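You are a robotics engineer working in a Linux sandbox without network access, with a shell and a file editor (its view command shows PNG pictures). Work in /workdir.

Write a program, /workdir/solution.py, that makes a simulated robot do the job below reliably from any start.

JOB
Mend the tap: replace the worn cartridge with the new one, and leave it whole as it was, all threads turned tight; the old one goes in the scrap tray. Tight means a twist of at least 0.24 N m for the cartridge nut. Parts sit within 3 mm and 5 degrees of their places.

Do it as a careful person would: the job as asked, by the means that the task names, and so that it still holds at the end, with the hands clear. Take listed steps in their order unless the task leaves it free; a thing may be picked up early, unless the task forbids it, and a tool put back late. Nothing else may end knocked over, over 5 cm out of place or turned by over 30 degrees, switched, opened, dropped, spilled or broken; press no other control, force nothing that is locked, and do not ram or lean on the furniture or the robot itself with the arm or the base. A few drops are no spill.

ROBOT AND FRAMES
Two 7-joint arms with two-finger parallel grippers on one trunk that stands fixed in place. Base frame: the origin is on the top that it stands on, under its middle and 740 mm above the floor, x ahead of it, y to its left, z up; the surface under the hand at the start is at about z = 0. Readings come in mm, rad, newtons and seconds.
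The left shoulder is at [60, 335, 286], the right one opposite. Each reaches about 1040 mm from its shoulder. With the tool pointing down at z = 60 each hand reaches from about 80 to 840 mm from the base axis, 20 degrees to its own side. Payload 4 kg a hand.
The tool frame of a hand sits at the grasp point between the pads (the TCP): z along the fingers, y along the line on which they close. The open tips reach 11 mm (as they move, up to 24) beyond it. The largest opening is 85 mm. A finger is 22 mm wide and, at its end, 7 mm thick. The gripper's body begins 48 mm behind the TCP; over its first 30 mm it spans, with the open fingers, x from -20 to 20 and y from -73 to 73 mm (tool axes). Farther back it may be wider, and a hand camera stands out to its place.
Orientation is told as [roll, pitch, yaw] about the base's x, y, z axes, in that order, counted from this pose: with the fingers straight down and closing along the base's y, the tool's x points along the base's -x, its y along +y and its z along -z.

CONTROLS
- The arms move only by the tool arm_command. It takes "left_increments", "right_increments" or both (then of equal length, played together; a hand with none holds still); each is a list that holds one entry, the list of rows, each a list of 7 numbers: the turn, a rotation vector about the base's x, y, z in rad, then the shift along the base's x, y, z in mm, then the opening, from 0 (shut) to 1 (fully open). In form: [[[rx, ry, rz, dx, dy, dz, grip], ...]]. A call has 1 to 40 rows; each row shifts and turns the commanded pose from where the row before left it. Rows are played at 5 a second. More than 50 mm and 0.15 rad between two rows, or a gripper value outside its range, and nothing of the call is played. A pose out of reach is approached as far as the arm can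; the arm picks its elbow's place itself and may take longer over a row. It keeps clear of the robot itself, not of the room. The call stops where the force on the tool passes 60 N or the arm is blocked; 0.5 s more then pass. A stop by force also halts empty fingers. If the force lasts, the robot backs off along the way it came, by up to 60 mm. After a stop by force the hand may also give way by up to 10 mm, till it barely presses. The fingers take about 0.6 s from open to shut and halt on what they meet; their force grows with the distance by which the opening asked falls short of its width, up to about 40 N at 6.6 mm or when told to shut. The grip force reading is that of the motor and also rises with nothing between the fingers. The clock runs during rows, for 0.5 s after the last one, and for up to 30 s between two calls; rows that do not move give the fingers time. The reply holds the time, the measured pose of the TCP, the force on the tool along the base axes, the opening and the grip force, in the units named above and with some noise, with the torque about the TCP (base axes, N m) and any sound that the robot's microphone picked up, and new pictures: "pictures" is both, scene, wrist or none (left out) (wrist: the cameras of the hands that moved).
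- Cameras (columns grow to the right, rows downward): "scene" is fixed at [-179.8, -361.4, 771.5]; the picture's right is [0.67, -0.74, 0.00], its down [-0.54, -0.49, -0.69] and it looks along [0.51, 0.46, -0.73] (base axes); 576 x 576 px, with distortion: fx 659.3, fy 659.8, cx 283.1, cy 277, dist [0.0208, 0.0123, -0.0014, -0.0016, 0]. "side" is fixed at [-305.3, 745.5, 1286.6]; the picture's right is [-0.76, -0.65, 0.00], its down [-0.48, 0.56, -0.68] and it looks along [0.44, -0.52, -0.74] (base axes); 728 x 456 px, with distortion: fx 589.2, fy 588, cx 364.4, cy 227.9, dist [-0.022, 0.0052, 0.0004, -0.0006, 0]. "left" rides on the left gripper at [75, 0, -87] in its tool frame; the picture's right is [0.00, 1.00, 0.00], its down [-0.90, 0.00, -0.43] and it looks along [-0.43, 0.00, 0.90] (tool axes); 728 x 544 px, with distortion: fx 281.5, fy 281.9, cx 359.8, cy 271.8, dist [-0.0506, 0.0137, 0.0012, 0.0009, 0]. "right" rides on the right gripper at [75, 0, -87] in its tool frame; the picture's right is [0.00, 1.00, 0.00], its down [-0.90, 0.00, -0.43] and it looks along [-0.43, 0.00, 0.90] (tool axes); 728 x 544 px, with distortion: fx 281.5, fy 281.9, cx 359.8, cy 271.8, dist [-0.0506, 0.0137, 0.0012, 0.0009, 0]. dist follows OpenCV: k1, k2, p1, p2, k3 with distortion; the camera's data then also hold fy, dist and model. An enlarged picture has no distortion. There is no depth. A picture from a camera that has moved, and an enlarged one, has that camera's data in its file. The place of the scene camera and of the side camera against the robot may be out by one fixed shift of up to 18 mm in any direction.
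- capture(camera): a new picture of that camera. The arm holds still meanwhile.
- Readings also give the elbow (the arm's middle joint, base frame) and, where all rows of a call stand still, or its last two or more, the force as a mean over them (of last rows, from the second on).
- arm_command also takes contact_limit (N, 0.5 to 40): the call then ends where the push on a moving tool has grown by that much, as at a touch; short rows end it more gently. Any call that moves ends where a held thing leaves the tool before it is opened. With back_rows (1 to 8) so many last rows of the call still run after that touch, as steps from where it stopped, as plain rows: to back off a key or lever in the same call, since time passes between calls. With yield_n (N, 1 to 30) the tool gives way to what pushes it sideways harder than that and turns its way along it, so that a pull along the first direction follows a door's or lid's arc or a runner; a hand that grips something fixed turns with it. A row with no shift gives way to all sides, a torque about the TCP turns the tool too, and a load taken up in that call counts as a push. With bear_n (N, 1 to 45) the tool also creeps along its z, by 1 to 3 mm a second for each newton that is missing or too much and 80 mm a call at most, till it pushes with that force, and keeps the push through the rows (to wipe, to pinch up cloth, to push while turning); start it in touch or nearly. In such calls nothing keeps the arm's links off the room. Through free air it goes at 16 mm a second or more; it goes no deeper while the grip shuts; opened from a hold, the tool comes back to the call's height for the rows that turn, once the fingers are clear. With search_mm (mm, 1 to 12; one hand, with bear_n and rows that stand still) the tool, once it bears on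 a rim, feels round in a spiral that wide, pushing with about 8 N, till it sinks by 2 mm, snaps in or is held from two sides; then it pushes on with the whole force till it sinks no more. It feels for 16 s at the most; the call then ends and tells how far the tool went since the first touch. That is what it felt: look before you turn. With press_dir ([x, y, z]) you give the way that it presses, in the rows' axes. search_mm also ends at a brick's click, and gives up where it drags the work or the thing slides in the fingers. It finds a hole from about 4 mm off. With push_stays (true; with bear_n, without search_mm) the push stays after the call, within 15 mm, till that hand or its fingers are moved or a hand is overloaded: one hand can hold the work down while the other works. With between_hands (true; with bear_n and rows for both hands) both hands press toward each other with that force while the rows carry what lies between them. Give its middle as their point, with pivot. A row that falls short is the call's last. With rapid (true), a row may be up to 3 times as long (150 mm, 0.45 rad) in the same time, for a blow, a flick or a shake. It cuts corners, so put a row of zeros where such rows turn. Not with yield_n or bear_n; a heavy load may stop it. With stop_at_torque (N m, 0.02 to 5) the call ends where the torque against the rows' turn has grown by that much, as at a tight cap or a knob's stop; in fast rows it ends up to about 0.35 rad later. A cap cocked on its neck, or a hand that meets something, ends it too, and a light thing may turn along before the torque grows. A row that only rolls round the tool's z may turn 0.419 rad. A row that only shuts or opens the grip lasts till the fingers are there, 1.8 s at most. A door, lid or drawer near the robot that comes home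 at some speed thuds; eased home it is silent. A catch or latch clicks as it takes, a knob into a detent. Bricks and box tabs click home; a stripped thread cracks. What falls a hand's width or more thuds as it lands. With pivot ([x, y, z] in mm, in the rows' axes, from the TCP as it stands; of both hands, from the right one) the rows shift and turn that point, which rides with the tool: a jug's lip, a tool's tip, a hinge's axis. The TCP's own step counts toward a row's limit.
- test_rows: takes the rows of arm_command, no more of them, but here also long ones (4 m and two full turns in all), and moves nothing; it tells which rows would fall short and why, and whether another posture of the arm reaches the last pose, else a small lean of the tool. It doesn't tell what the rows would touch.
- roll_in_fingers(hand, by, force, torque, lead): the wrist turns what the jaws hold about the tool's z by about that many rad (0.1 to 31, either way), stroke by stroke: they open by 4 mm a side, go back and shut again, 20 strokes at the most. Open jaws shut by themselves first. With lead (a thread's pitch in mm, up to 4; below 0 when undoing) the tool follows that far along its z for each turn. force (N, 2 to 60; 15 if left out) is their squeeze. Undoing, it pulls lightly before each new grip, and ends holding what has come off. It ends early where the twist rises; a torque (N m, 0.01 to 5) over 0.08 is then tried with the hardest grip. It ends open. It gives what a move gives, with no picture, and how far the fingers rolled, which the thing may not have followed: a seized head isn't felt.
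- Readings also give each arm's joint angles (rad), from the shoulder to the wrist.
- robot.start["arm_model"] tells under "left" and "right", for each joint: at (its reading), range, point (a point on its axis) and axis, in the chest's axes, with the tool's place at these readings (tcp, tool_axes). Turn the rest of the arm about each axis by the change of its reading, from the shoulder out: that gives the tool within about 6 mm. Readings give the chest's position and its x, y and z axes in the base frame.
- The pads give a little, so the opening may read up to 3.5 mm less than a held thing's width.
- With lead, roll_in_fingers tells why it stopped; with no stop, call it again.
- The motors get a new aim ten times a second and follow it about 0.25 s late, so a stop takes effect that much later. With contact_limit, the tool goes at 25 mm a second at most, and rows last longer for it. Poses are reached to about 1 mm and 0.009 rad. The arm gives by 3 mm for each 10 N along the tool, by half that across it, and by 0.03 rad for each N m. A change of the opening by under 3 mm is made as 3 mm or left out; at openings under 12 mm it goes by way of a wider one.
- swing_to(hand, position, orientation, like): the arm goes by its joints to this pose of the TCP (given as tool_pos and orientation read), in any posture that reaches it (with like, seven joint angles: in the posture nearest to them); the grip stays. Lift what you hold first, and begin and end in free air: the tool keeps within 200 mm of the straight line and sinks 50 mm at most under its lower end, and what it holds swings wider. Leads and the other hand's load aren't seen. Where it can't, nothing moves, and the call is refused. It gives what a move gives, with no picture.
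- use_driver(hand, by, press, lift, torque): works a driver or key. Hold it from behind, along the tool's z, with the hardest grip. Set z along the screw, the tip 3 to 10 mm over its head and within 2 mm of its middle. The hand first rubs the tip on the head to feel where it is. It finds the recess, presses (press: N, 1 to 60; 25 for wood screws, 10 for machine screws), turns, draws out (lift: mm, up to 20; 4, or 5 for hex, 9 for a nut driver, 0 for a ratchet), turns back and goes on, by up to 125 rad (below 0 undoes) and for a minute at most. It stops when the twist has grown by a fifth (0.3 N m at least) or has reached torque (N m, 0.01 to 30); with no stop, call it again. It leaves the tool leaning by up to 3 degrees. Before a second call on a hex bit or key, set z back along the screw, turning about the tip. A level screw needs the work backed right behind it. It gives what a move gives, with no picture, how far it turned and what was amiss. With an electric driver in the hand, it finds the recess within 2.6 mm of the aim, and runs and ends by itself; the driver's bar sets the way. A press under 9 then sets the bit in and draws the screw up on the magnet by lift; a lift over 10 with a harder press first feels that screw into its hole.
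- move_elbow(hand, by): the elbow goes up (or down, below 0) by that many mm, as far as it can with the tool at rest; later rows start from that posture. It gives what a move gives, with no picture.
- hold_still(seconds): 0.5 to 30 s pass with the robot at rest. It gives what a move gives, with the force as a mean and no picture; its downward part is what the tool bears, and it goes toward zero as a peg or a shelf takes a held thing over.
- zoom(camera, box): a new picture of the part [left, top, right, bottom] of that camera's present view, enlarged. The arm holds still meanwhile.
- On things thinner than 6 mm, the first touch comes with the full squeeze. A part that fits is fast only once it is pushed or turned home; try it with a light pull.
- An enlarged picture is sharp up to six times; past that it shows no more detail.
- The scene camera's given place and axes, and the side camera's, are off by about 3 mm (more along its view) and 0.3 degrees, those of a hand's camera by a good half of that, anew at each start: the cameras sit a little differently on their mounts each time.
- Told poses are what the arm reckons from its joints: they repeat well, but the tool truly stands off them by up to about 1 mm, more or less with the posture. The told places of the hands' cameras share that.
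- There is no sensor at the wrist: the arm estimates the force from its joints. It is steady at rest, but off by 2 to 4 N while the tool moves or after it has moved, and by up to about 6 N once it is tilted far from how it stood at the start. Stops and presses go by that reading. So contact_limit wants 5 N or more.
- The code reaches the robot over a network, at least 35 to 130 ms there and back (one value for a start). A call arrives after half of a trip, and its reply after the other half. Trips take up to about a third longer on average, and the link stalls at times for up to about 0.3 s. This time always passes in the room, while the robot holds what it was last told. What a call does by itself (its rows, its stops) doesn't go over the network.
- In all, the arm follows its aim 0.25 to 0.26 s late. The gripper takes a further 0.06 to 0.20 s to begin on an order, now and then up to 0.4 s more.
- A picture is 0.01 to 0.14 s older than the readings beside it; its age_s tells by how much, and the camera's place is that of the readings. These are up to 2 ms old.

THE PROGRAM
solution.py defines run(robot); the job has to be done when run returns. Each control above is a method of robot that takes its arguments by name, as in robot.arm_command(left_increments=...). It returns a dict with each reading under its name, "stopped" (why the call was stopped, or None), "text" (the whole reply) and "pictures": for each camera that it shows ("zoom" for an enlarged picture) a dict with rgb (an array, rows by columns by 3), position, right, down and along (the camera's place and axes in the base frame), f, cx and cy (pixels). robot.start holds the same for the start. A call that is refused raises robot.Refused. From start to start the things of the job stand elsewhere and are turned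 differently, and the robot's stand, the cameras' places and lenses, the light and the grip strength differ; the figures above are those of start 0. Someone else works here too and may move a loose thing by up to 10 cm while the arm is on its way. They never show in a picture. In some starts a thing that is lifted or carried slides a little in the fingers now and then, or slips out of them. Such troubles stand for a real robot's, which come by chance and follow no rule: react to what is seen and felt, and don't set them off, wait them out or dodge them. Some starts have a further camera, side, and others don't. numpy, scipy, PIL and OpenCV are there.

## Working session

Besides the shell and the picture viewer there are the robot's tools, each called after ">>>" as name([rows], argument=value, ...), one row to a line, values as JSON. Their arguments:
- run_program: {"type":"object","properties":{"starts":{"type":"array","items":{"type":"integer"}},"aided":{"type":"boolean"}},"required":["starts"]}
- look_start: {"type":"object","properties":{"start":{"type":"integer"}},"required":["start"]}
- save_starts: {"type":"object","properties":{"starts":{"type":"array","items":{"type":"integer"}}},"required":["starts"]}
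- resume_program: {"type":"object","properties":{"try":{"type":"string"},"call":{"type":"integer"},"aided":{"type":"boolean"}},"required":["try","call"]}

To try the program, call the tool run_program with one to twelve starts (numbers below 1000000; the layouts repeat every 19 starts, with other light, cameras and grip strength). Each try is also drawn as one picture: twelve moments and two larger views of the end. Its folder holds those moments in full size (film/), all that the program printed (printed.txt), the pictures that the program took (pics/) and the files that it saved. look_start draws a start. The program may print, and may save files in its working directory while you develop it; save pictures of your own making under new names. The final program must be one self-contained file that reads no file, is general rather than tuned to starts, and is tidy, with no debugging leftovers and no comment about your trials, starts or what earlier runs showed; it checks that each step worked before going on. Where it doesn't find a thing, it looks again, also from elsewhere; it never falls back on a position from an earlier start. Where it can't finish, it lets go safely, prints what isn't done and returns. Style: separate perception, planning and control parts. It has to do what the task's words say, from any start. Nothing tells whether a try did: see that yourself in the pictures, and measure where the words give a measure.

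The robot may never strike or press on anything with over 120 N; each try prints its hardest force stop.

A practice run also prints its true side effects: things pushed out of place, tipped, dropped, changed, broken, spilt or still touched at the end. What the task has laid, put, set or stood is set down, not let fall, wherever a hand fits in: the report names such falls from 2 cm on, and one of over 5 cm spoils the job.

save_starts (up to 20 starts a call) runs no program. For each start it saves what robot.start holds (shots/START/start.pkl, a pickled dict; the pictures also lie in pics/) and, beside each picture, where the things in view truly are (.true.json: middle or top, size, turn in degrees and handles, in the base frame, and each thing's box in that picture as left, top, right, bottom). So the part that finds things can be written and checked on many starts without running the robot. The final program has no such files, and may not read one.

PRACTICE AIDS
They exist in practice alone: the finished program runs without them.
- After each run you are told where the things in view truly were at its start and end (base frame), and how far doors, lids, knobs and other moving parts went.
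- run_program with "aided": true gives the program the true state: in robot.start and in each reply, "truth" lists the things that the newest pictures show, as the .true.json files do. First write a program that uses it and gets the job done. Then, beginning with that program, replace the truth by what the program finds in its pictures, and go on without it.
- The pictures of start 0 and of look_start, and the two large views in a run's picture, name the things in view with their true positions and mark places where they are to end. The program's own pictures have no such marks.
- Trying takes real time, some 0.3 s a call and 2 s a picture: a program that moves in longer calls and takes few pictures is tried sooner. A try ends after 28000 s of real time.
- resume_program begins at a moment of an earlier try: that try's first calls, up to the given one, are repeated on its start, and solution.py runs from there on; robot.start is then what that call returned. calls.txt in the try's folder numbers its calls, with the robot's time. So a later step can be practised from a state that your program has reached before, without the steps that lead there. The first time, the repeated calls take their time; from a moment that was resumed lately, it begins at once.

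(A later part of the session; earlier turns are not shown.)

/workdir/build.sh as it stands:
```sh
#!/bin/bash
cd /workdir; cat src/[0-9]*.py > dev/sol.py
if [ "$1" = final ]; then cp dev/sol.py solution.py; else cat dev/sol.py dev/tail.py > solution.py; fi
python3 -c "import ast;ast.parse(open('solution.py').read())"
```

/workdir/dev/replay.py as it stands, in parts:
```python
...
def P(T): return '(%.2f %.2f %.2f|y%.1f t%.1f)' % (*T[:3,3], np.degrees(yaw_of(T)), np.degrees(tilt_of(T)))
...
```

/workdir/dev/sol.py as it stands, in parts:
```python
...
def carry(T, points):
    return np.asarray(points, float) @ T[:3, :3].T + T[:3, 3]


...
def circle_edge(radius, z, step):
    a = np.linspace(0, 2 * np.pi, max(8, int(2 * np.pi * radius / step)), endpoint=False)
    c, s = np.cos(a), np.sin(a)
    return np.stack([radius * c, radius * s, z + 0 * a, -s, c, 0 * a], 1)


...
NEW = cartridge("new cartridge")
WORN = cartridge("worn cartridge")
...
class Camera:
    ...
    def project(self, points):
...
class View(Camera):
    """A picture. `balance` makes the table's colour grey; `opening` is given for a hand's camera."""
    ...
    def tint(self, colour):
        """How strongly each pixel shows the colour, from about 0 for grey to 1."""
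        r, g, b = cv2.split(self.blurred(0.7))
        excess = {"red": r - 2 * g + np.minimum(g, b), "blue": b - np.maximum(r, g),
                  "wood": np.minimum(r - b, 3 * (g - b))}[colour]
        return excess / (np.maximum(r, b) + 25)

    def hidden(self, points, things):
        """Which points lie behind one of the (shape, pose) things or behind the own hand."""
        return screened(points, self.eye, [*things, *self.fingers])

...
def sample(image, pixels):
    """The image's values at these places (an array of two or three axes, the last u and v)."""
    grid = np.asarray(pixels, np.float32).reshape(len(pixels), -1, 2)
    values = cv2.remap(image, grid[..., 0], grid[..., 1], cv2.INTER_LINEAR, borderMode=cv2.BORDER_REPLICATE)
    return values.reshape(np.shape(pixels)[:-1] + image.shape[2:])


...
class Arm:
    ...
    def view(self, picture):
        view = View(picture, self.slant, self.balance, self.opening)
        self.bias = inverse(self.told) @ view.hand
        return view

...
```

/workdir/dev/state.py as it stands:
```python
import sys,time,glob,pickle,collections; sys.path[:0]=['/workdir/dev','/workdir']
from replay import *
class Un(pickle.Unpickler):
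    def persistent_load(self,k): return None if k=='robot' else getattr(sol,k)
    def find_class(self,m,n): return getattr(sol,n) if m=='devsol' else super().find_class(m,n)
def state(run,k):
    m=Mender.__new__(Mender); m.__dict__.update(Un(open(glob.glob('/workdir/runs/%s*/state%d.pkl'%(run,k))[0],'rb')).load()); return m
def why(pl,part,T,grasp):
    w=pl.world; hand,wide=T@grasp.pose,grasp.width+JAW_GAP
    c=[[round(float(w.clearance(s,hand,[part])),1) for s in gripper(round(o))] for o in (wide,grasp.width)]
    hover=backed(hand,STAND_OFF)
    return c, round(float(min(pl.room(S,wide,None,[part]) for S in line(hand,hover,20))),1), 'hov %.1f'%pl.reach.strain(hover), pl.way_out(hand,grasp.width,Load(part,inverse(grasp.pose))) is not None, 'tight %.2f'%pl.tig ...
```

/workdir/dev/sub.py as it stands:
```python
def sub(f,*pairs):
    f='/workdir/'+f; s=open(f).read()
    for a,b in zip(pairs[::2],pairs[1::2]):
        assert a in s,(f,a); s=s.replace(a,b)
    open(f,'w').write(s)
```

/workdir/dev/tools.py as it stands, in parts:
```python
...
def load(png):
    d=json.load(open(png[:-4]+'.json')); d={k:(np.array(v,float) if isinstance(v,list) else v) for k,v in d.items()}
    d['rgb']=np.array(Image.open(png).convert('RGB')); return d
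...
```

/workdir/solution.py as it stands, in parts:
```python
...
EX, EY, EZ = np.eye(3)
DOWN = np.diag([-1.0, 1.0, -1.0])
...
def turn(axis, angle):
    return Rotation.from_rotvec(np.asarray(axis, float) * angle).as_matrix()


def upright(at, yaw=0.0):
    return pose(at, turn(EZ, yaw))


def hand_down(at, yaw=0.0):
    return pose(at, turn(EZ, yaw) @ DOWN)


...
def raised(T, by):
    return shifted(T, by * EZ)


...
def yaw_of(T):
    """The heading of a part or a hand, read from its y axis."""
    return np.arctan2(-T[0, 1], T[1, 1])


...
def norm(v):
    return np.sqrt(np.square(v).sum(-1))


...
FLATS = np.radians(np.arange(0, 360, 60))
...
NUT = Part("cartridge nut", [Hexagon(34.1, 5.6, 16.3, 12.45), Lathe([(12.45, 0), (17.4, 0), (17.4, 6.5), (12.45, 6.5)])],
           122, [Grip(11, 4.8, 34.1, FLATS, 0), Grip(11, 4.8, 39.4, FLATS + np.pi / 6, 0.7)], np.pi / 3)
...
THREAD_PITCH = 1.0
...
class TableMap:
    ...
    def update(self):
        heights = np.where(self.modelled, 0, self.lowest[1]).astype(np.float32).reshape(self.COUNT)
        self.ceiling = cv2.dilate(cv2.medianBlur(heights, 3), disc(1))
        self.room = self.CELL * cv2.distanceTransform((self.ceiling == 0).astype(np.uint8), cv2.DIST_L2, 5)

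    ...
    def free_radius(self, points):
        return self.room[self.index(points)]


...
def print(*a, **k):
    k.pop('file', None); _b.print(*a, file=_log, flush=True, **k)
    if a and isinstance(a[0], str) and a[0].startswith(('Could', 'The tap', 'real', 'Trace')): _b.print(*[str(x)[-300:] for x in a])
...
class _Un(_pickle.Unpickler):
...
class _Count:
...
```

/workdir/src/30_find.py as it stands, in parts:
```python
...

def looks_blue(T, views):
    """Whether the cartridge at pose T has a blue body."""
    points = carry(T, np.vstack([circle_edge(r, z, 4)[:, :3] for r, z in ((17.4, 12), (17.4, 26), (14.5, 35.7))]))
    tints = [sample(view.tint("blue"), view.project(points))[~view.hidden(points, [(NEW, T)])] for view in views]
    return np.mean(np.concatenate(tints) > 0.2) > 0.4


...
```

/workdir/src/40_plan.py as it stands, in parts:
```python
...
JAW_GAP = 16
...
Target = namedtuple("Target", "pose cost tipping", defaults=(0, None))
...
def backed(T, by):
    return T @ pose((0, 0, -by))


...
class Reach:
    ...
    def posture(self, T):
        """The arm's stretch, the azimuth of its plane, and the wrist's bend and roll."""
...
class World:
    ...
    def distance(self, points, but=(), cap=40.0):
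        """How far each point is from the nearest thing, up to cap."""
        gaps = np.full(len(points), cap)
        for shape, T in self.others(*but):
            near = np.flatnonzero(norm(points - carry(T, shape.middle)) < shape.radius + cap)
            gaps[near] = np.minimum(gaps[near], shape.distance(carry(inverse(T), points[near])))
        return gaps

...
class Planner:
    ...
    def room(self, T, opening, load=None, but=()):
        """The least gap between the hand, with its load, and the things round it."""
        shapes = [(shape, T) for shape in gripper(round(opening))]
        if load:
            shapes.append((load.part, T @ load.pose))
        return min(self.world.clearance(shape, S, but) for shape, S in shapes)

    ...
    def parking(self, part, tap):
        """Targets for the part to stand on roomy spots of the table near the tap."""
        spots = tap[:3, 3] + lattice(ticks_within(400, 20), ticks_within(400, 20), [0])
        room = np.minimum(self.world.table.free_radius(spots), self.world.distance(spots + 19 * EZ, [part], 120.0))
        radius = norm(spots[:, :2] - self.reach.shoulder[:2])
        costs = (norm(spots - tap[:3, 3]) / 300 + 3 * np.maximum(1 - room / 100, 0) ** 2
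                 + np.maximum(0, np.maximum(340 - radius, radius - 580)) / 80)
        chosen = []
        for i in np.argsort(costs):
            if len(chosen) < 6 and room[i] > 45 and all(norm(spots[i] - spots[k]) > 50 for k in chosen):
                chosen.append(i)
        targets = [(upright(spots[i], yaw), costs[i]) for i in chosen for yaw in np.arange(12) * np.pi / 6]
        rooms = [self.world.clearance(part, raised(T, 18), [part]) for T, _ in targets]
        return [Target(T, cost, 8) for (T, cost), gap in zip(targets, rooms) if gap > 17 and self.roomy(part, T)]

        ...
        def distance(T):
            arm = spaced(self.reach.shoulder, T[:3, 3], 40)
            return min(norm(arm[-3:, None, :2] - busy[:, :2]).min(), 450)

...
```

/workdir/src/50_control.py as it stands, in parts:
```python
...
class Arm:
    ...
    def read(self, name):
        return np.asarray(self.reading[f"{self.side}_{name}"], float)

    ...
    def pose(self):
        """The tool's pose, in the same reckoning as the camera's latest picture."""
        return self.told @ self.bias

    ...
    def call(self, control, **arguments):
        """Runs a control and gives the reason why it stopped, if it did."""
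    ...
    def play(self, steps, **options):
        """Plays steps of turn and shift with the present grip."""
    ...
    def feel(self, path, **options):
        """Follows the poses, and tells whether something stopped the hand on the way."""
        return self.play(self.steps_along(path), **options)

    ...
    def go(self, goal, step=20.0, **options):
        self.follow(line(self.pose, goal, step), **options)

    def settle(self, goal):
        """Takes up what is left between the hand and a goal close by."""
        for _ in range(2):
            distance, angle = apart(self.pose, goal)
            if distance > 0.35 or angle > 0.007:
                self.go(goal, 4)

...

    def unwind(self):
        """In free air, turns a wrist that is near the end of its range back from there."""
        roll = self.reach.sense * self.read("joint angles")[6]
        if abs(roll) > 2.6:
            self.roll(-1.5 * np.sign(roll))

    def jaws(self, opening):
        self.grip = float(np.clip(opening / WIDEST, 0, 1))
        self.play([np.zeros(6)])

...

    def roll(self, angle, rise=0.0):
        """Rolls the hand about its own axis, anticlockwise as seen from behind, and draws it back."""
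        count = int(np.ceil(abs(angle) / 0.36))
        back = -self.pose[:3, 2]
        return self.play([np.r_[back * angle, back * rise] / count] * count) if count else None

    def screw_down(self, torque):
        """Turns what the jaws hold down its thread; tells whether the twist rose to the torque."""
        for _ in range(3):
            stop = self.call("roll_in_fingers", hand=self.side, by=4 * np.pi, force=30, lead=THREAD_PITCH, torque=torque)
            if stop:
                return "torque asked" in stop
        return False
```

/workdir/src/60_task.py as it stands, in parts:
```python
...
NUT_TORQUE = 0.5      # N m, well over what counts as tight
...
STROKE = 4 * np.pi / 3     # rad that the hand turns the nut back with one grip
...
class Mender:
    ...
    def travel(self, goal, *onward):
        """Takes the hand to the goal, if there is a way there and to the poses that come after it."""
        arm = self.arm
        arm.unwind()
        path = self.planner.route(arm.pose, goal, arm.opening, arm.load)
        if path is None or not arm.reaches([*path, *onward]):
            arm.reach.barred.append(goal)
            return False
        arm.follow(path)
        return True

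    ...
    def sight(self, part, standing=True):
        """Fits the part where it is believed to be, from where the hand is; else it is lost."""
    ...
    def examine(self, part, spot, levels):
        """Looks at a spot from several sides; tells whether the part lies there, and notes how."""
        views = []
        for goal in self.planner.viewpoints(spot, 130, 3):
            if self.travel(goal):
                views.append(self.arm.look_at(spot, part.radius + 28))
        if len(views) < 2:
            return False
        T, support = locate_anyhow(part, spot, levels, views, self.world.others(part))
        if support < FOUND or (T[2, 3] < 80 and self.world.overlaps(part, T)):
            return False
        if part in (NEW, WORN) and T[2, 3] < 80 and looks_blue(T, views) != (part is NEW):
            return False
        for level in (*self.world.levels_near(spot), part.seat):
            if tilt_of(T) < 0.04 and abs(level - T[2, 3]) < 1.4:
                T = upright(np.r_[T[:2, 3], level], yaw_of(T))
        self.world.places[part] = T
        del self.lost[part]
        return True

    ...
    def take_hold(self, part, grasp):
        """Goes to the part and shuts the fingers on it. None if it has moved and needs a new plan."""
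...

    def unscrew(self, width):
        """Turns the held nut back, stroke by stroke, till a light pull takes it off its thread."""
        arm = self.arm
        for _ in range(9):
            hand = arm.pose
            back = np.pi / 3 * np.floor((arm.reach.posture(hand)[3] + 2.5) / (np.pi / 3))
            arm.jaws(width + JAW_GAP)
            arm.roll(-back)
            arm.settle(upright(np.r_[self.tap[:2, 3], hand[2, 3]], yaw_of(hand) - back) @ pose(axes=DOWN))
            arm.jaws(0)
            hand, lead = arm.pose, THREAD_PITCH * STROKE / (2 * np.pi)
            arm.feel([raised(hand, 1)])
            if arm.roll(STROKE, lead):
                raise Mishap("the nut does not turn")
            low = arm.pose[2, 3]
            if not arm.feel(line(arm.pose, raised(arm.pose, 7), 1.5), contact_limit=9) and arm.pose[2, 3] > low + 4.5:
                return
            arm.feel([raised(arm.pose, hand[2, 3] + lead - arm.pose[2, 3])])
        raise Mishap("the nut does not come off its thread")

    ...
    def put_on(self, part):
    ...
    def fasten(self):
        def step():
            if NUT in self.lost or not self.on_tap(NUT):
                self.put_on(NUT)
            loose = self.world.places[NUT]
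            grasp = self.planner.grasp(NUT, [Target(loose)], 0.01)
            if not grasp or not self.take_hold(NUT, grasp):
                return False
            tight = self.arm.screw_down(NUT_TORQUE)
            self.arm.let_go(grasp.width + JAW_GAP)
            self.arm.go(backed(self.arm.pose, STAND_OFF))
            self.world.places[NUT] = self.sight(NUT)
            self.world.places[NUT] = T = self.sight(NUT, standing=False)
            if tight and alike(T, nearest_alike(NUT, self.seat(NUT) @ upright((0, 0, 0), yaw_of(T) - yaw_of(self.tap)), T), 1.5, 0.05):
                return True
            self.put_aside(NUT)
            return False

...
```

```bash
cd /workdir; cat > /tmp/e.py <<'EOF'
import sys; sys.path.insert(0,'/workdir/dev')
from sub import sub
sub('src/50_control.py',
'''    def unwind(self):
        """In free air, turns a wrist that is near the end of its range back from there."""
        roll = self.reach.sense * self.read("joint angles")[6]
        if abs(roll) > 2.6:
            self.roll(-1.5 * np.sign(roll))
''','''    def raise_elbow(self):
        """Brings an elbow that has strayed to the side back up, where it is clear of the room."""
        azimuth = self.reach.posture(self.pose)[1]
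        if abs((self.read("elbow") - self.reach.shoulder) @ turn(EZ, azimuth)[:, 1]) > 110:
            self.call("move_elbow", hand=self.side, by=300)
''',
'''    def roll(self, angle, rise=0.0):
        """Rolls the hand about its own axis, anticlockwise as seen from behind, and draws it back."""
        count = int(np.ceil(abs(angle) / 0.36))
        back = -self.pose[:3, 2]
        return self.play([np.r_[back * angle, back * rise] / count] * count) if count else None

    def screw_down(self, torque):
        """Turns what the jaws hold down its thread; tells whether the twist rose to the torque."""
        for _ in range(3):
            stop = self.call("roll_in_fingers", hand=self.side, by=4 * np.pi, force=30, lead=THREAD_PITCH, torque=torque)
            if stop:
                return "torque asked" in stop
        return False
''','''    def roll(self, angle, pitch=0.0, pace=0.2, **options):
        """Rolls the hand about its own axis, anticlockwise as seen from behind, following a thread of
        that pitch. At up to 0.2 rad a row the wrist does this alone; faster, the elbow swings out."""
        count = int(np.ceil(abs(angle) / pace))
        twist = -self.pose[:3, 2] * angle / max(count, 1)
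        return self.play([np.r_[twist, twist * pitch / (2 * np.pi)]] * count, **options)
''')
sub('src/60_task.py',
'''        arm.unwind()
''','''        arm.raise_elbow()
''',
'''            hand = arm.pose
            back = np.pi / 3 * np.floor((arm.reach.posture(hand)[3] + 2.5) / (np.pi / 3))
            arm.jaws(width + JAW_GAP)
            arm.roll(-back)
            arm.settle(upright(np.r_[self.tap[:2, 3], hand[2, 3]], yaw_of(hand) - back) @ pose(axes=DOWN))
            arm.jaws(0)
            hand, lead = arm.pose, THREAD_PITCH * STROKE / (2 * np.pi)
            arm.feel([raised(hand, 1)])
            if arm.roll(STROKE, lead):
''','''            self.grip_nut_anew(width, 1)
            hand, lead = arm.pose, THREAD_PITCH * STROKE / (2 * np.pi)
            arm.feel([raised(hand, 1)])
            if arm.roll(STROKE, THREAD_PITCH):
''',
'''    def unscrew(self, width):
''','''    def grip_nut_anew(self, width, way):
        """Moves the grip on by whole flats, so that the wrist can then turn a full stroke that way."""
        arm = self.arm
        hand = arm.pose
        back = way * FLATS[1] * np.floor((way * arm.reach.posture(hand)[3] + 2.5) / FLATS[1])
        arm.jaws(width + JAW_GAP)
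        arm.roll(-back)
        arm.settle(hand_down(np.r_[self.tap[:2, 3], hand[2, 3]], yaw_of(hand) - back))
        arm.jaws(0)

    def screw_down(self, width):
        """Turns the held nut on, stroke by stroke; tells whether it came to stand against the full twist."""
        arm = self.arm
        for _ in range(9):
            self.grip_nut_anew(width, -1)
            if arm.roll(-STROKE, THREAD_PITCH, 0.15, stop_at_torque=NUT_TORQUE):
                arm.roll(SLACK)
                if arm.roll(-2 * SLACK, 0, 0.03, stop_at_torque=NUT_TORQUE):
                    return True
        return False

    def unscrew(self, width):
''',
'''            tight = self.arm.screw_down(NUT_TORQUE)
''','''            tight = self.screw_down(grasp.width)
''')
sub('src/40_plan.py',
'''        room = np.minimum(self.world.table.free_radius(spots), self.world.distance(spots + 19 * EZ, [part], 120.0))
        radius = norm(spots[:, :2] - self.reach.shoulder[:2])
        costs = (norm(spots - tap[:3, 3]) / 300 + 3 * np.maximum(1 - room / 100, 0) ** 2
                 + np.maximum(0, np.maximum(340 - radius, radius - 580)) / 80)
        chosen = []
        for i in np.argsort(costs):
            if len(chosen) < 6 and''','''        room = np.min([self.world.table.free_radius(spots),
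                       *(self.world.distance(spots + z * EZ, [part], 120.0) for z in (19, 110))], 0)
        shoulder = self.reach.shoulder[:2]
        radius = norm(spots[:, :2] - shoulder)
        past_trunk = norm(np.linspace(shoulder, spots[:, :2], 12)).min(0)
        costs = (norm(spots - tap[:3, 3]) / 300 + 4 * np.maximum(1 - room / 110, 0) ** 2
                 + np.maximum(0, np.maximum(340 - radius, radius - 600)) / 80 + np.maximum(0, 150 - past_trunk) / 50)
        chosen = []
        for i in np.argsort(costs):
            if len(chosen) < 8 and''')
EOF
python3 /tmp/e.py; ./build.sh; cat >> solution.py <<'EOF'

def run(robot):
    robot = _ctx['robot'] = _Count(robot)
    m = Mender.__new__(Mender); m.__dict__.update(_Un(open('/workdir/runs/025_start5/state5.pkl','rb')).load())
    for a in m.arms.values(): a.reading = robot.start
    arm = m.arm
    m.put_on(NUT)
    grasp = m.planner.grasp(NUT, [Target(m.world.places[NUT])], 0.01)
    m.take_hold(NUT, grasp)
    for k in range(9):
        m.grip_nut_anew(34.1, -1); print('M', arm.read('moment'))
        stop = arm.roll(-STROKE, THREAD_PITCH, 0.15, stop_at_torque=0.45); print('M', arm.read('moment'), stop)
        if stop: break
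    for k in range(4):
        arm.call('hold_still', seconds=0.5); print('M', arm.read('moment'))
    for tq in (0.3, 0.3, 0.45, 0.45):
        arm.jaws(50); print('M open', arm.read('moment'))
        arm.jaws(0); print('M shut', arm.read('moment'))
        stop = arm.roll(-0.4, 0, 0.04, stop_at_torque=tq); print('M', arm.read('moment'), stop)
    arm.jaws(50); arm.go(backed(arm.pose, 60)); m.world.places[NUT] = m.sight(NUT); m.sight(NUT, False)
EOF
grep "==" runs/025_start5/log.txt
```

```text
== step 0 done (find the tap, the tray and the new cartridge) call 48 t=58
== step 1 done (take off the lever) call 69 t=86
== step 2 done (take off the dome cover) call 90 t=114
== step 3 done (unscrew the nut) call 155 t=219
== step 4 done (put the worn cartridge in the scrap tray) call 175 t=244
== step 5 done (put in the new cartridge) call 197 t=276
== step 6 done (screw the nut tight) call 234 t=409
== step 7 done (push on the dome cover) call 263 t=452
== step 8 done (push on the lever) call 286 t=483
```

>>> resume_program(try="025_start5", call=197)

```text
start 5: the program ran to its end; ended at 410 s after 81 calls; force stops 0; side effects: none; picture: runs/027_start5/film.png
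truly, at the start (base frame, mm): new cartridge middle [339.0, -117.0, 34.0], turned 54.0 degrees; dome cover middle [320.0, 20.0, 134.0], turned -90.0 degrees; tap lever middle [289.0, 20.0, 160.0], turned -90.0 degrees; scrap top [149.0, -21.0, 4.0], turned -72.0 degrees; leaflet middle [575.0, 222.0, 133.0], turned -98.0 degrees
truly, at the end (base frame, mm): new cartridge middle [320.0, 20.0, 121.0], turned -91.0 degrees; cartridge nut middle [320.0, 20.0, 130.0], turned -113.0 degrees; dome cover middle [380.0, 221.0, 9.0], turned -150.0 degrees; tap lever middle [224.0, -154.0, 16.0], turned -149.0 degrees; worn cartridge middle [148.0, -22.0, 38.0], turned -118.0 degrees; scrap top [149.0, -21.0, 4.0], turned -72.0 degrees; scrap tray middle [149.0, -21.0, 15.0], turned -72.0 degrees; leaflet middle [575.0, 222.0, 133.0], turned -98.0 degrees
```

```bash
cd /workdir; sed -n '/lower_to/,$p' runs/027_start5/log.txt | sed -E 's/stopped in row ([0-9]+) \([a-z]+ hand\): /STOP\1 /' | cut -c1-200
```

```text
  lower_to 2.87 (319.20 19.79 124.87|y0.2 t0.0) [5.8s]
    t303 l arm_ {} (318.93 19.52 154.90|y120.6 t0.6) w50.0 F[ 1.5  1.6 -1.4] q[ 1.39  0.47  0.72  1.91 -0.39  0.9   0.56]  
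    t304 l arm_ {} (318.43 19.62 215.40|y120.7 t0.7) w50.0 F[ 0.  -1.1 -0.8] q[ 1.43  0.37  0.75  1.81 -0.28  1.06  0.46]  
    t305 l arm_ {} (318.63 19.82 215.40|y120.6 t0.6) w60.1 F[-0.1 -1.2 -0.9] q[ 1.43  0.37  0.75  1.81 -0.28  1.06  0.46]  
  #4 near NUT (319.18 19.34 124.94|y0.2 t0.5) s=0.86  [0.1s]
  grasp ('NUT', ('w34 p0 c0.0', '(319.09 19.26 154.24|y119.9 t0.0)')) [0.3s]
    t307 l arm_ {} (318.88 18.59 213.90|y119.7 t0.0) w60.1 F[ 0.  -1.3 -0.6] q[ 1.42  0.38  0.74  1.8  -0.29  1.07  0.49]  
    t308 l arm_ {} (318.88 18.69 213.80|y119.7 t0.0) w50.0 F[ 0.  -1.5 -0.7] q[ 1.42  0.38  0.74  1.8  -0.29  1.07  0.49]  
  #5 standing NUT (319.11 19.49 124.87|y0.2 t0.0) s=0.86  [0.2s]
    t309 l arm_ {} (318.93 19.99 186.53|y120.3 t0.0) w50.0 F[-0.9  0.8 -1.8] q[ 1.39  0.41  0.72  1.85 -0.33  0.99  0.51]  
    t311 l arm_ {'contact_limit': 9} (319.53 19.39 153.93|y120.3 t0.0) w50.0 F[-0.4 -1.6 -2. ] q[ 1.37  0.47  0.71  1.9  -0.39  0.91  0.56]  
    t312 l arm_ {} (319.03 19.09 154.43|y120.3 t0.0) w50.0 F[-0.1 -1.6 -2. ] q[ 1.38  0.47  0.71  1.9  -0.39  0.91  0.56]  
    t313 l arm_ {} (319.43 19.20 154.43|y119.8 t0.0) w50.0 F[-0.1 -2.1 -1.5] q[ 1.37  0.47  0.7   1.9  -0.39  0.91  0.57]  
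    t314 l arm_ {} (318.83 20.00 154.63|y119.8 t0.4) w34.0 F[-1.8 -2.1 -1.2] q[ 1.37  0.47  0.7   1.9  -0.38  0.92  0.57]  
    t315 l arm_ {} (318.93 20.00 154.63|y119.8 t0.4) w50.0 F[-0.2 -1.5 -1.5] q[ 1.37  0.47  0.7   1.9  -0.38  0.92  0.57]  
    t318 l arm_ {} (319.82 20.53 154.73|y-120.1 t0.5) w50.0 F[ 0.7 -0.2 -1.3] q[ 1.68  0.7   1.26  1.9  -0.74  1.12 -1.17]  
    t319 l arm_ {} (319.02 18.63 154.03|y-120.3 t0.4) w50.0 F[-0.4 -0.6 -1.1] q[ 1.68  0.7   1.26  1.9  -0.74  1.12 -1.17]  
    t320 l arm_ {} (319.12 19.13 155.03|y-120.4 t0.0) w50.0 F[-0.8 -1.4 -1.5] q[ 1.69  0.7   1.27  1.91 -0.75  1.12 -1.15]  
    t321 l arm_ {} (319.62 18.93 155.33|y-120.2 t0.6) w34.0 F[ 1.1 -4.6 -1.5] q[ 1.69  0.69  1.27  1.92 -0.75  1.11 -1.15]  
M [ 0.38  0.06 -0.02]
    t328 l arm_ {'stop_at_torque': 0.45} (320.55 20.28 154.92|y-0.3 t0.7) w34.0 F[4.6 0.  0.1] q[ 0.98  0.41  0.16  1.89 -0.09  0.84  2.37]  
M [0.75 0.35 0.02] None
    t328 l arm_ {} (318.35 19.68 154.82|y-0.1 t0.9) w50.0 F[ 2.2 -1.   0. ] q[ 0.98  0.4   0.15  1.9  -0.09  0.84  2.37]  
    t333 l arm_ {} (319.32 19.53 154.53|y-119.7 t1.2) w50.0 F[-0.2 -0.4 -2.1] q[ 1.68  0.68  1.27  1.93 -0.76  1.1  -1.15]  
    t334 l arm_ {} (319.52 18.93 155.23|y-120.4 t0.2) w50.0 F[ 0.2 -0.1 -1.3] q[ 1.68  0.69  1.26  1.91 -0.75  1.12 -1.15]  
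    t335 l arm_ {} (318.72 20.03 155.03|y-120.4 t0.5) w50.0 F[-0.9  0.4 -2.6] q[ 1.69  0.7   1.27  1.91 -0.74  1.12 -1.16]  
    t336 l arm_ {} (319.62 18.33 155.43|y-120.4 t0.4) w34.0 F[ 1.1 -3.2 -2.7] q[ 1.69  0.7   1.27  1.91 -0.74  1.12 -1.16]  
M [ 0.07 -0.13  0.07]
    t342 l arm_ {'stop_at_torque': 0.45} (320.25 20.28 155.02|y-0.5 t0.9) w34.0 F[ 5.6 -1.6 -0.1] q[ 0.98  0.4   0.14  1.9  -0.07  0.83  2.34]  
M [0.28 0.22 0.16] None
    t344 l arm_ {} (320.15 20.18 155.02|y-0.7 t0.9) w50.0 F[ 0.8 -2.3 -0.3] q[ 0.98  0.4   0.14  1.9  -0.07  0.83  2.35]  
    t349 l arm_ {} (318.72 19.03 155.34|y-120.2 t1.6) w50.0 F[-0.2 -1.6 -2.2] q[ 1.7   0.67  1.25  1.93 -0.72  1.06 -1.19]  
    t349 l arm_ {} (319.22 19.32 155.03|y-120.8 t0.0) w50.0 F[-0.6 -2.5 -1.5] q[ 1.67  0.67  1.23  1.91 -0.72  1.09 -1.18]  
    t350 l arm_ {} (319.22 19.23 155.03|y-120.3 t0.1) w50.0 F[-0.2 -2.2 -1.6] q[ 1.67  0.67  1.23  1.91 -0.72  1.09 -1.18]  
    t352 l arm_ {} (319.92 19.23 155.03|y-120.3 t0.2) w34.0 F[ 4.3 -4.1 -1.8] q[ 1.67  0.67  1.23  1.91 -0.72  1.09 -1.18]  
M [0.44 0.2  0.17]
    t358 l arm_ {'stop_at_torque': 0.45} (319.95 20.18 154.73|y-0.3 t0.2) w34.0 F[ 5.6 -3.  -2. ] q[ 0.96  0.41  0.12  1.88 -0.07  0.85  2.35]  
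M [0.39 0.18 0.17] None
    t360 l arm_ {} (319.95 20.18 154.63|y-0.4 t0.1) w50.0 F[ 0.2 -2.  -2. ] q[ 0.96  0.41  0.12  1.88 -0.07  0.85  2.35]  
    t364 l arm_ {} (319.02 19.73 154.23|y-120.2 t0.0) w50.0 F[-0.6  0.1 -1.7] q[ 1.66  0.67  1.22  1.91 -0.71  1.09 -1.19]  
    t365 l arm_ {} (319.12 18.73 155.43|y-120.3 t0.0) w50.0 F[-0.5  0.6 -2.6] q[ 1.67  0.67  1.22  1.91 -0.71  1.09 -1.2 ]  
    t366 l arm_ {} (318.72 19.73 153.93|y-120.3 t0.3) w50.0 F[-0.5 -0.2 -3.4] q[ 1.66  0.66  1.22  1.92 -0.72  1.08 -1.19]  
    t368 l arm_ {} (319.62 18.83 154.23|y-120.4 t0.4) w34.0 F[ 0.2 -2.8 -3. ] q[ 1.66  0.66  1.22  1.92 -0.72  1.08 -1.19]  
M [ 0.1  -0.32 -0.04]
    t374 l arm_ {'stop_at_torque': 0.45} (320.35 20.28 153.72|y-0.3 t0.4) w34.0 F[ 4.4  1.4 -4. ] q[ 0.94  0.41  0.11  1.89 -0.07  0.84  2.34]  
M [-0.02  0.08  0.09] None
    t376 l arm_ {} (320.35 20.18 153.62|y-0.4 t0.5) w50.0 F[ 0.  -0.1 -3.7] q[ 0.94  0.41  0.11  1.89 -0.07  0.84  2.35]  
    t380 l arm_ {} (318.92 19.23 154.33|y-120.0 t0.6) w50.0 F[ 0.  -1.5 -2.6] q[ 1.66  0.65  1.2   1.92 -0.71  1.07 -1.2 ]  
    t381 l arm_ {} (319.02 19.42 154.13|y-120.7 t0.2) w50.0 F[ 0.  -1.2 -2.5] q[ 1.65  0.65  1.2   1.91 -0.7   1.08 -1.2 ]  
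    t382 l arm_ {} (319.22 19.33 152.93|y-120.2 t0.2) w50.0 F[ 0.2 -1.  -3.4] q[ 1.66  0.66  1.2   1.91 -0.7   1.07 -1.21]  
    t384 l arm_ {} (319.82 19.03 153.43|y-120.3 t0.4) w34.0 F[ 0.7 -3.8 -2.9] q[ 1.66  0.66  1.2   1.91 -0.7   1.07 -1.21]  
M [ 0.28 -0.15  0.  ]
    t388 l arm_ {'stop_at_torque': 0.45} (318.59 20.03 153.02|y102.1 t0.7) w34.0 F[ 1.7  0.7 -0.3] q[ 1.28  0.44  0.56  1.91 -0.29  0.87  0.78] STOP17 the torque grew by the amount asked; the commande
M [ 0.19  0.21 -0.21] STOP17 the torque grew by the amount asked; the commanded pose is now the measured one
    t389 l hold {'seconds': 0.5} (318.59 20.03 153.02|y102.6 t0.6) w34.0 F[ 1.2 -1.3 -0.9] q[ 1.28  0.44  0.56  1.91 -0.29  0.87  0.77]  
M [ 0.17 -0.07 -0.34]
    t390 l hold {'seconds': 0.5} (318.59 20.03 153.02|y102.8 t0.6) w34.0 F[ 1.4 -0.5 -0.1] q[ 1.28  0.44  0.56  1.91 -0.29  0.87  0.77]  
M [0.11 0.38 0.02]
    t391 l hold {'seconds': 0.5} (318.59 20.03 153.02|y102.8 t0.6) w34.0 F[ 1.  -0.3  0.4] q[ 1.28  0.44  0.56  1.91 -0.29  0.87  0.77]  
M [0.02 0.26 0.22]
    t392 l hold {'seconds': 0.5} (318.59 20.03 153.02|y102.8 t0.6) w34.0 F[ 1.4 -1.2 -0.9] q[ 1.28  0.44  0.56  1.91 -0.29  0.87  0.77]  
M [ 0.21 -0.29 -0.02]
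    t393 l arm_ {} (318.59 20.03 153.02|y102.8 t0.6) w50.0 F[ 0.7 -0.5 -0.9] q[ 1.28  0.44  0.56  1.91 -0.29  0.87  0.77]  
M open [0.11 0.02 0.13]
    t395 l arm_ {} (318.59 20.03 153.02|y102.8 t0.6) w34.0 F[ 0.5 -0.9 -0.8] q[ 1.28  0.44  0.56  1.91 -0.29  0.87  0.77]  
M shut [ 0.04 -0.19 -0.19]
    t396 l arm_ {'stop_at_torque': 0.3} (318.59 20.04 153.02|y101.8 t0.6) w34.0 F[0.9 0.4 0.6] q[ 1.27  0.44  0.55  1.91 -0.29  0.87  0.78] STOP2 the torque grew by the amount asked; the commanded pos
M [ 0.27  0.13 -0.12] STOP2 the torque grew by the amount asked; the commanded pose is now the measured one
    t397 l arm_ {} (318.59 20.03 153.02|y102.4 t0.6) w50.0 F[ 0.3 -0.5 -0.5] q[ 1.28  0.44  0.55  1.91 -0.29  0.87  0.77]  
M open [0.19 0.04 0.02]
    t398 l arm_ {} (318.59 20.03 153.02|y102.3 t0.6) w34.0 F[0.5 0.2 0.3] q[ 1.28  0.44  0.55  1.91 -0.29  0.87  0.77]  
M shut [0.24 0.07 0.23]
    t399 l arm_ {'stop_at_torque': 0.3} (318.69 19.94 153.02|y101.3 t0.6) w34.0 F[0.7 0.8 0.3] q[ 1.27  0.44  0.54  1.91 -0.28  0.87  0.79] STOP2 the torque grew by the amount asked; the commanded pos
M [ 0.18  0.   -0.08] STOP2 the torque grew by the amount asked; the commanded pose is now the measured one
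    t400 l arm_ {} (318.59 20.04 152.92|y101.8 t0.6) w50.0 F[ 0.2  0.2 -0.3] q[ 1.27  0.44  0.54  1.91 -0.29  0.87  0.78]  
M open [0.06 0.04 0.1 ]
    t402 l arm_ {} (318.69 19.94 152.92|y101.7 t0.7) w34.0 F[ 0.4 -0.3 -0.1] q[ 1.27  0.44  0.54  1.91 -0.29  0.87  0.78]  
M shut [ 0.27 -0.22  0.01]
    t403 l arm_ {'stop_at_torque': 0.45} (318.68 19.95 152.92|y100.2 t0.7) w34.0 F[ 1.2  0.1 -0.2] q[ 1.26  0.44  0.53  1.91 -0.28  0.86  0.8 ] STOP3 the torque grew by the amount asked; the commanded
M [ 0.09  0.16 -0.48] STOP3 the torque grew by the amount asked; the commanded pose is now the measured one
    t404 l arm_ {} (318.58 20.04 152.92|y100.9 t0.5) w50.0 F[ 0.3  0.1 -0.2] q[ 1.26  0.44  0.53  1.91 -0.28  0.86  0.79]  
M open [0.13 0.04 0.11]
    t406 l arm_ {} (318.68 20.05 152.92|y100.6 t0.5) w34.0 F[ 0.8  0.4 -0.4] q[ 1.26  0.44  0.53  1.91 -0.28  0.86  0.8 ]  
M shut [-0.16  0.18 -0.39]
    t407 l arm_ {'stop_at_torque': 0.45} (318.66 20.18 152.92|y97.0 t0.5) w34.0 F[-0.6  0.9  0. ] q[ 1.24  0.43  0.51  1.91 -0.27  0.86  0.85] STOP3 the torque grew by the amount asked; the commanded 
M [-0.16  0.16 -0.05] STOP3 the torque grew by the amount asked; the commanded pose is now the measured one
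    t408 l arm_ {} (318.66 20.18 152.82|y97.5 t0.5) w50.0 F[-0.7  0.8 -0.4] q[ 1.25  0.43  0.51  1.91 -0.27  0.86  0.84]  
    t409 l arm_ {} (318.76 20.08 213.82|y97.5 t0.6) w50.0 F[ 0.3 -0.9 -1.8] q[ 1.27  0.34  0.53  1.81 -0.19  1.03  0.77]  
  #6 standing NUT (319.30 18.24 124.87|y37.2 t0.0) s=0.69  [0.2s]
  #7 near NUT (319.32 18.90 122.49|y-22.7 t0.8) s=0.81  [0.1s]
```

```bash
cd /workdir; cat > /tmp/e.py <<'EOF'
import sys; sys.path.insert(0,'/workdir/dev')
from sub import sub
sub('src/60_task.py',
'''                arm.roll(SLACK)
                if arm.roll(-2 * SLACK, 0, 0.03, stop_at_torque=NUT_TORQUE):
''','''                self.grip_nut_anew(width, -1)
                if arm.roll(-0.4, 0, 0.04, stop_at_torque=NUT_TORQUE):
''',
'''        arm.roll(-back)
''','''        arm.roll(-back)
        arm.raise_elbow()
''',
'''        if part in (NEW, WORN) and T[2, 3] < 80 and looks_blue(T, views) != (part is NEW):
            return False
''','''        if not has_its_colour(part, T, views):
            return False
''')
sub('src/30_find.py',
'''def looks_blue(T, views):
    """Whether the cartridge at pose T has a blue body."""
    points = carry(T, np.vstack([circle_edge(r, z, 4)[:, :3] for r, z in ((17.4, 12), (17.4, 26), (14.5, 35.7))]))
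    tints = [sample(view.tint("blue"), view.project(points))[~view.hidden(points, [(NEW, T)])] for view in views]
    return np.mean(np.concatenate(tints) > 0.2) > 0.4
''','''def has_its_colour(part, T, views):
    """Whether the part at pose T shows what tells it from others: the nut is of brass, and of
    the two cartridges the new one has a blue body."""
    def share(colour, rings):
        points = carry(T, np.vstack([circle_edge(r, z, 4)[:, :3] for r, z in rings]))
        tints = [sample(view.tint(colour), view.project(points))[~view.hidden(points, [(part, T)])] for view in views]
        return np.mean(np.concatenate(tints) > 0.2)

    if part is NUT:
        return share("wood", [(15, 0), (17.4, 3), (15, 16.3)]) > 0.3
    if part in (NEW, WORN) and T[2, 3] < 80:
        return (share("blue", [(17.4, 12), (17.4, 26), (14.5, 35.7)]) > 0.4) == (part is NEW)
    return True
''')
EOF
python3 /tmp/e.py; ./build.sh; cat > /tmp/t.py <<'EOF'
import sys; sys.path.insert(0,'/workdir/dev')
from state import *
def load(f):
    d=pickle.load(open(f,'rb')); d['views']=[View(dict(v['picture'],rgb=cv2.imdecode(v['jpg'],1)),v['slant'],v['balance'],v['opening']) for v in d['views']]; return d
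def share(views,T,colour,rings):
    points = carry(T, np.vstack([circle_edge(r, z, 4)[:, :3] for r, z in rings]))
    t=np.concatenate([sample(view.tint(colour), view.project(points))[~view.hidden(points, [(NUT, T)])] for view in views]); return '%.2f'%np.mean(t>.2), np.percentile(t,[25,50,75])
for f in sorted(glob.glob('/workdir/runs/02[0-5]*/f*_[as]*_NUT.jpg')):
    d=load(f[:f.rindex('/')]+'/'+f[f.rindex('/')+1:].split('_')[0]+'.pkl'); T,s=d['result']
    print(f[14:],P(T),'%.2f'%s,*share(d['views'],T,'wood',[(15, 0), (17.4, 3), (15, 16.3)]))
EOF
python3 /tmp/t.py
```

```text
020_start1/f10_standing_NUT.jpg (320.03 120.14 122.00|y59.9 t0.0) 0.87 1.00 [0.53 0.54 0.54]
021_start1/f01_standing_NUT.jpg (319.90 120.38 122.00|y-0.1 t0.0) 0.86 0.97 [0.54 0.55 0.55]
022_start1/f10_standing_NUT.jpg (320.15 120.28 122.00|y59.9 t0.0) 0.87 1.00 [0.53 0.54 0.55]
022_start1/f11_standing_NUT.jpg (319.52 119.08 122.00|y22.4 t0.0) 0.65 1.00 [0.48 0.53 0.54]
022_start1/f12_standing_NUT.jpg (320.17 118.76 122.00|y82.3 t0.0) 0.64 1.00 [0.51 0.54 0.54]
022_start1/f15_standing_NUT.jpg (520.59 -138.84 -0.00|y60.0 t0.0) 0.81 1.00 [0.54 0.54 0.54]
022_start1/f24_standing_NUT.jpg (520.71 -139.00 -0.00|y60.0 t0.0) 0.81 1.00 [0.54 0.54 0.54]
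022_start1/f28_standing_NUT.jpg (319.96 119.94 124.51|y59.9 t0.0) 0.87 1.00 [0.53 0.54 0.54]
022_start1/f29_standing_NUT.jpg (319.91 119.91 122.00|y32.3 t0.0) 0.77 1.00 [0.52 0.53 0.54]
022_start4/f12_standing_NUT.jpg (270.71 -29.91 122.00|y60.1 t0.0) 0.87 1.00 [0.53 0.54 0.56]
022_start4/f13_anyhow_NUT.jpg (271.64 -30.31 123.11|y-122.4 t16.7) 0.37 0.48 [0.09 0.2  0.26]
023_start1/f33_standing_NUT.jpg (319.92 120.21 122.00|y59.8 t0.0) 0.85 1.00 [0.51 0.54 0.54]
023_start1/f36_standing_NUT.jpg (519.83 -139.69 -0.00|y59.9 t0.0) 0.82 1.00 [0.44 0.53 0.55]
024_start12/f10_standing_NUT.jpg (270.07 270.69 122.00|y0.3 t0.0) 0.84 1.00 [0.53 0.54 0.57]
024_start12/f13_standing_NUT.jpg (449.92 91.13 -0.00|y90.2 t0.0) 0.75 1.00 [0.52 0.53 0.55]
024_start12/f29_standing_NUT.jpg (450.20 91.21 -0.00|y90.2 t0.0) 0.77 1.00 [0.51 0.52 0.54]
024_start12/f33_standing_NUT.jpg (270.16 270.05 123.66|y-179.9 t0.0) 0.88 1.00 [0.51 0.55 0.56]
024_start12/f34_standing_NUT.jpg (270.06 271.56 123.66|y-142.7 t0.0) 0.66 1.00 [0.46 0.5  0.52]
024_start17/f10_standing_NUT.jpg (319.66 -79.33 122.00|y-0.0 t0.0) 0.84 1.00 [0.53 0.54 0.55]
024_start17/f13_standing_NUT.jpg (439.19 101.44 0.00|y-29.4 t0.0) 0.78 1.00 [0.53 0.54 0.55]
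024_start3/f10_standing_NUT.jpg (353.09 -184.03 122.00|y45.0 t0.0) 0.88 1.00 [0.48 0.53 0.55]
024_start3/f13_standing_NUT.jpg (614.23 -183.24 0.00|y0.7 t0.0) 0.83 1.00 [0.54 0.54 0.55]
024_start3/f22_standing_NUT.jpg (614.53 -182.96 0.00|y0.7 t0.0) 0.82 1.00 [0.54 0.54 0.55]
024_start3/f27_standing_NUT.jpg (353.62 -183.31 125.56|y134.8 t0.0) 0.83 1.00 [0.54 0.55 0.55]
024_start3/f28_standing_NUT.jpg (352.34 -184.72 125.56|y98.6 t0.0) 0.59 1.00 [0.5  0.51 0.53]
024_start8/f10_standing_NUT.jpg (240.46 70.67 122.00|y-45.2 t0.0) 0.82 1.00 [0.48 0.49 0.5 ]
024_start8/f13_standing_NUT.jpg (360.82 -27.49 -0.00|y29.9 t0.0) 0.72 1.00 [0.5  0.52 0.54]
025_start17/f10_standing_NUT.jpg (319.58 -79.58 122.00|y0.0 t0.0) 0.87 1.00 [0.52 0.54 0.55]
025_start17/f13_standing_NUT.jpg (439.37 100.37 0.00|y-30.1 t0.0) 0.81 1.00 [0.52 0.54 0.54]
025_start17/f30_standing_NUT.jpg (439.22 100.60 0.00|y-30.1 t0.0) 0.80 1.00 [0.53 0.54 0.54]
025_start17/f34_standing_NUT.jpg (319.82 -79.72 125.29|y-0.3 t0.0) 0.88 1.00 [0.52 0.53 0.54]
025_start17/f35_standing_NUT.jpg (318.43 -78.89 125.29|y38.1 t0.0) 0.62 1.00 [0.46 0.48 0.5 ]
025_start5/f10_standing_NUT.jpg (319.18 19.57 122.00|y-0.1 t0.0) 0.85 1.00 [0.53 0.55 0.56]
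025_start5/f13_standing_NUT.jpg (58.69 -160.51 -0.00|y-30.4 t0.0) 0.81 1.00 [0.53 0.54 0.56]
025_start5/f22_standing_NUT.jpg (58.71 -160.77 -0.00|y29.6 t0.0) 0.81 1.00 [0.52 0.54 0.56]
025_start5/f26_standing_NUT.jpg (319.03 19.59 124.83|y0.3 t0.0) 0.86 1.00 [0.53 0.55 0.56]
025_start5/f27_standing_NUT.jpg (318.22 19.69 124.83|y34.0 t0.0) 0.66 1.00 [0.51 0.51 0.52]
025_start6/f10_standing_NUT.jpg (320.42 119.30 122.00|y0.1 t0.0) 0.86 1.00 [0.51 0.53 0.54]
025_start6/f13_standing_NUT.jpg (300.92 -81.14 -0.00|y0.7 t0.0) 0.78 0.97 [0.54 0.55 0.56]
025_start6/f22_standing_NUT.jpg (300.87 -81.03 -0.00|y60.7 t0.0) 0.83 1.00 [0.54 0.55 0.56]
025_start6/f26_standing_NUT.jpg (320.39 119.85 123.70|y-0.2 t0.0) 0.87 1.00 [0.52 0.53 0.54]
025_start6/f27_standing_NUT.jpg (318.85 120.41 123.70|y36.4 t0.0) 0.66 1.00 [0.42 0.46 0.48]
025_start7/f10_standing_NUT.jpg (320.22 121.65 122.00|y60.0 t0.0) 0.84 1.00 [0.54 0.55 0.56]
025_start7/f14_standing_NUT.jpg (280.78 -78.05 0.00|y60.6 t0.0) 0.80 1.00 [0.55 0.57 0.57]
025_start7/f24_standing_NUT.jpg (280.80 -78.08 0.00|y0.6 t0.0) 0.79 1.00 [0.55 0.56 0.57]
025_start7/f28_standing_NUT.jpg (319.99 121.30 125.31|y0.2 t0.0) 0.83 1.00 [0.53 0.55 0.56]
025_start7/f29_standing_NUT.jpg (319.46 121.92 125.31|y33.6 t0.0) 0.67 1.00 [0.51 0.52 0.52]
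025_start8/f10_standing_NUT.jpg (240.41 70.71 122.00|y-45.2 t0.0) 0.82 1.00 [0.48 0.49 0.5 ]
025_start8/f13_standing_NUT.jpg (220.63 232.31 -0.00|y-59.9 t0.0) 0.76 1.00 [0.49 0.51 0.53]
025_start9/f09_standing_NUT.jpg (321.58 -81.47 122.00|y0.1 t0.0) 0.84 1.00 [0.53 0.55 0.55]
025_start9/f12_standing_NUT.jpg (441.19 97.99 0.00|y-60.2 t0.0) 0.80 1.00 [0.54 0.54 0.55]
025_start9/f23_standing_NUT.jpg (434.91 91.44 0.00|y-60.2 t0.0) 0.00 0.00 [0.   0.01 0.02]
025_start9/f24_anyhow_NUT.jpg (415.77 79.28 13.12|y110.3 t23.0) 0.01 0.00 [-0.    0.01  0.01]
025_start9/f25_anyhow_NUT.jpg (367.03 72.09 -0.23|y-2.4 t0.1) 0.71 0.98 [0.52 0.54 0.55]
025_start9/f26_standing_NUT.jpg (367.26 72.10 0.00|y-2.3 t0.0) 0.81 1.00 [0.55 0.55 0.56]
025_start9/f30_standing_NUT.jpg (321.42 -81.27 124.77|y0.1 t0.0) 0.84 1.00 [0.54 0.55 0.55]
025_start9/f31_standing_NUT.jpg (320.15 -80.56 124.77|y38.9 t0.0) 0.69 1.00 [0.52 0.52 0.53]
```

```bash
cd /workdir; cat > /tmp/e.py <<'EOF'
import sys; sys.path.insert(0,'/workdir/dev')
from sub import sub
sub('src/30_find.py','def share(colour, rings):','def share(colour, least, rings):','np.concatenate(tints) > 0.2)','np.concatenate(tints) > least)',
'share("wood", [(15, 0), (17.4, 3), (15, 16.3)]) > 0.3','share("wood", 0.35, [(15, 0), (17.4, 3), (15, 16.3)]) > 0.5','share("blue", [','share("blue", 0.2, [')
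EOF
python3 /tmp/e.py; ./build.sh
```

```text
(no output)
```

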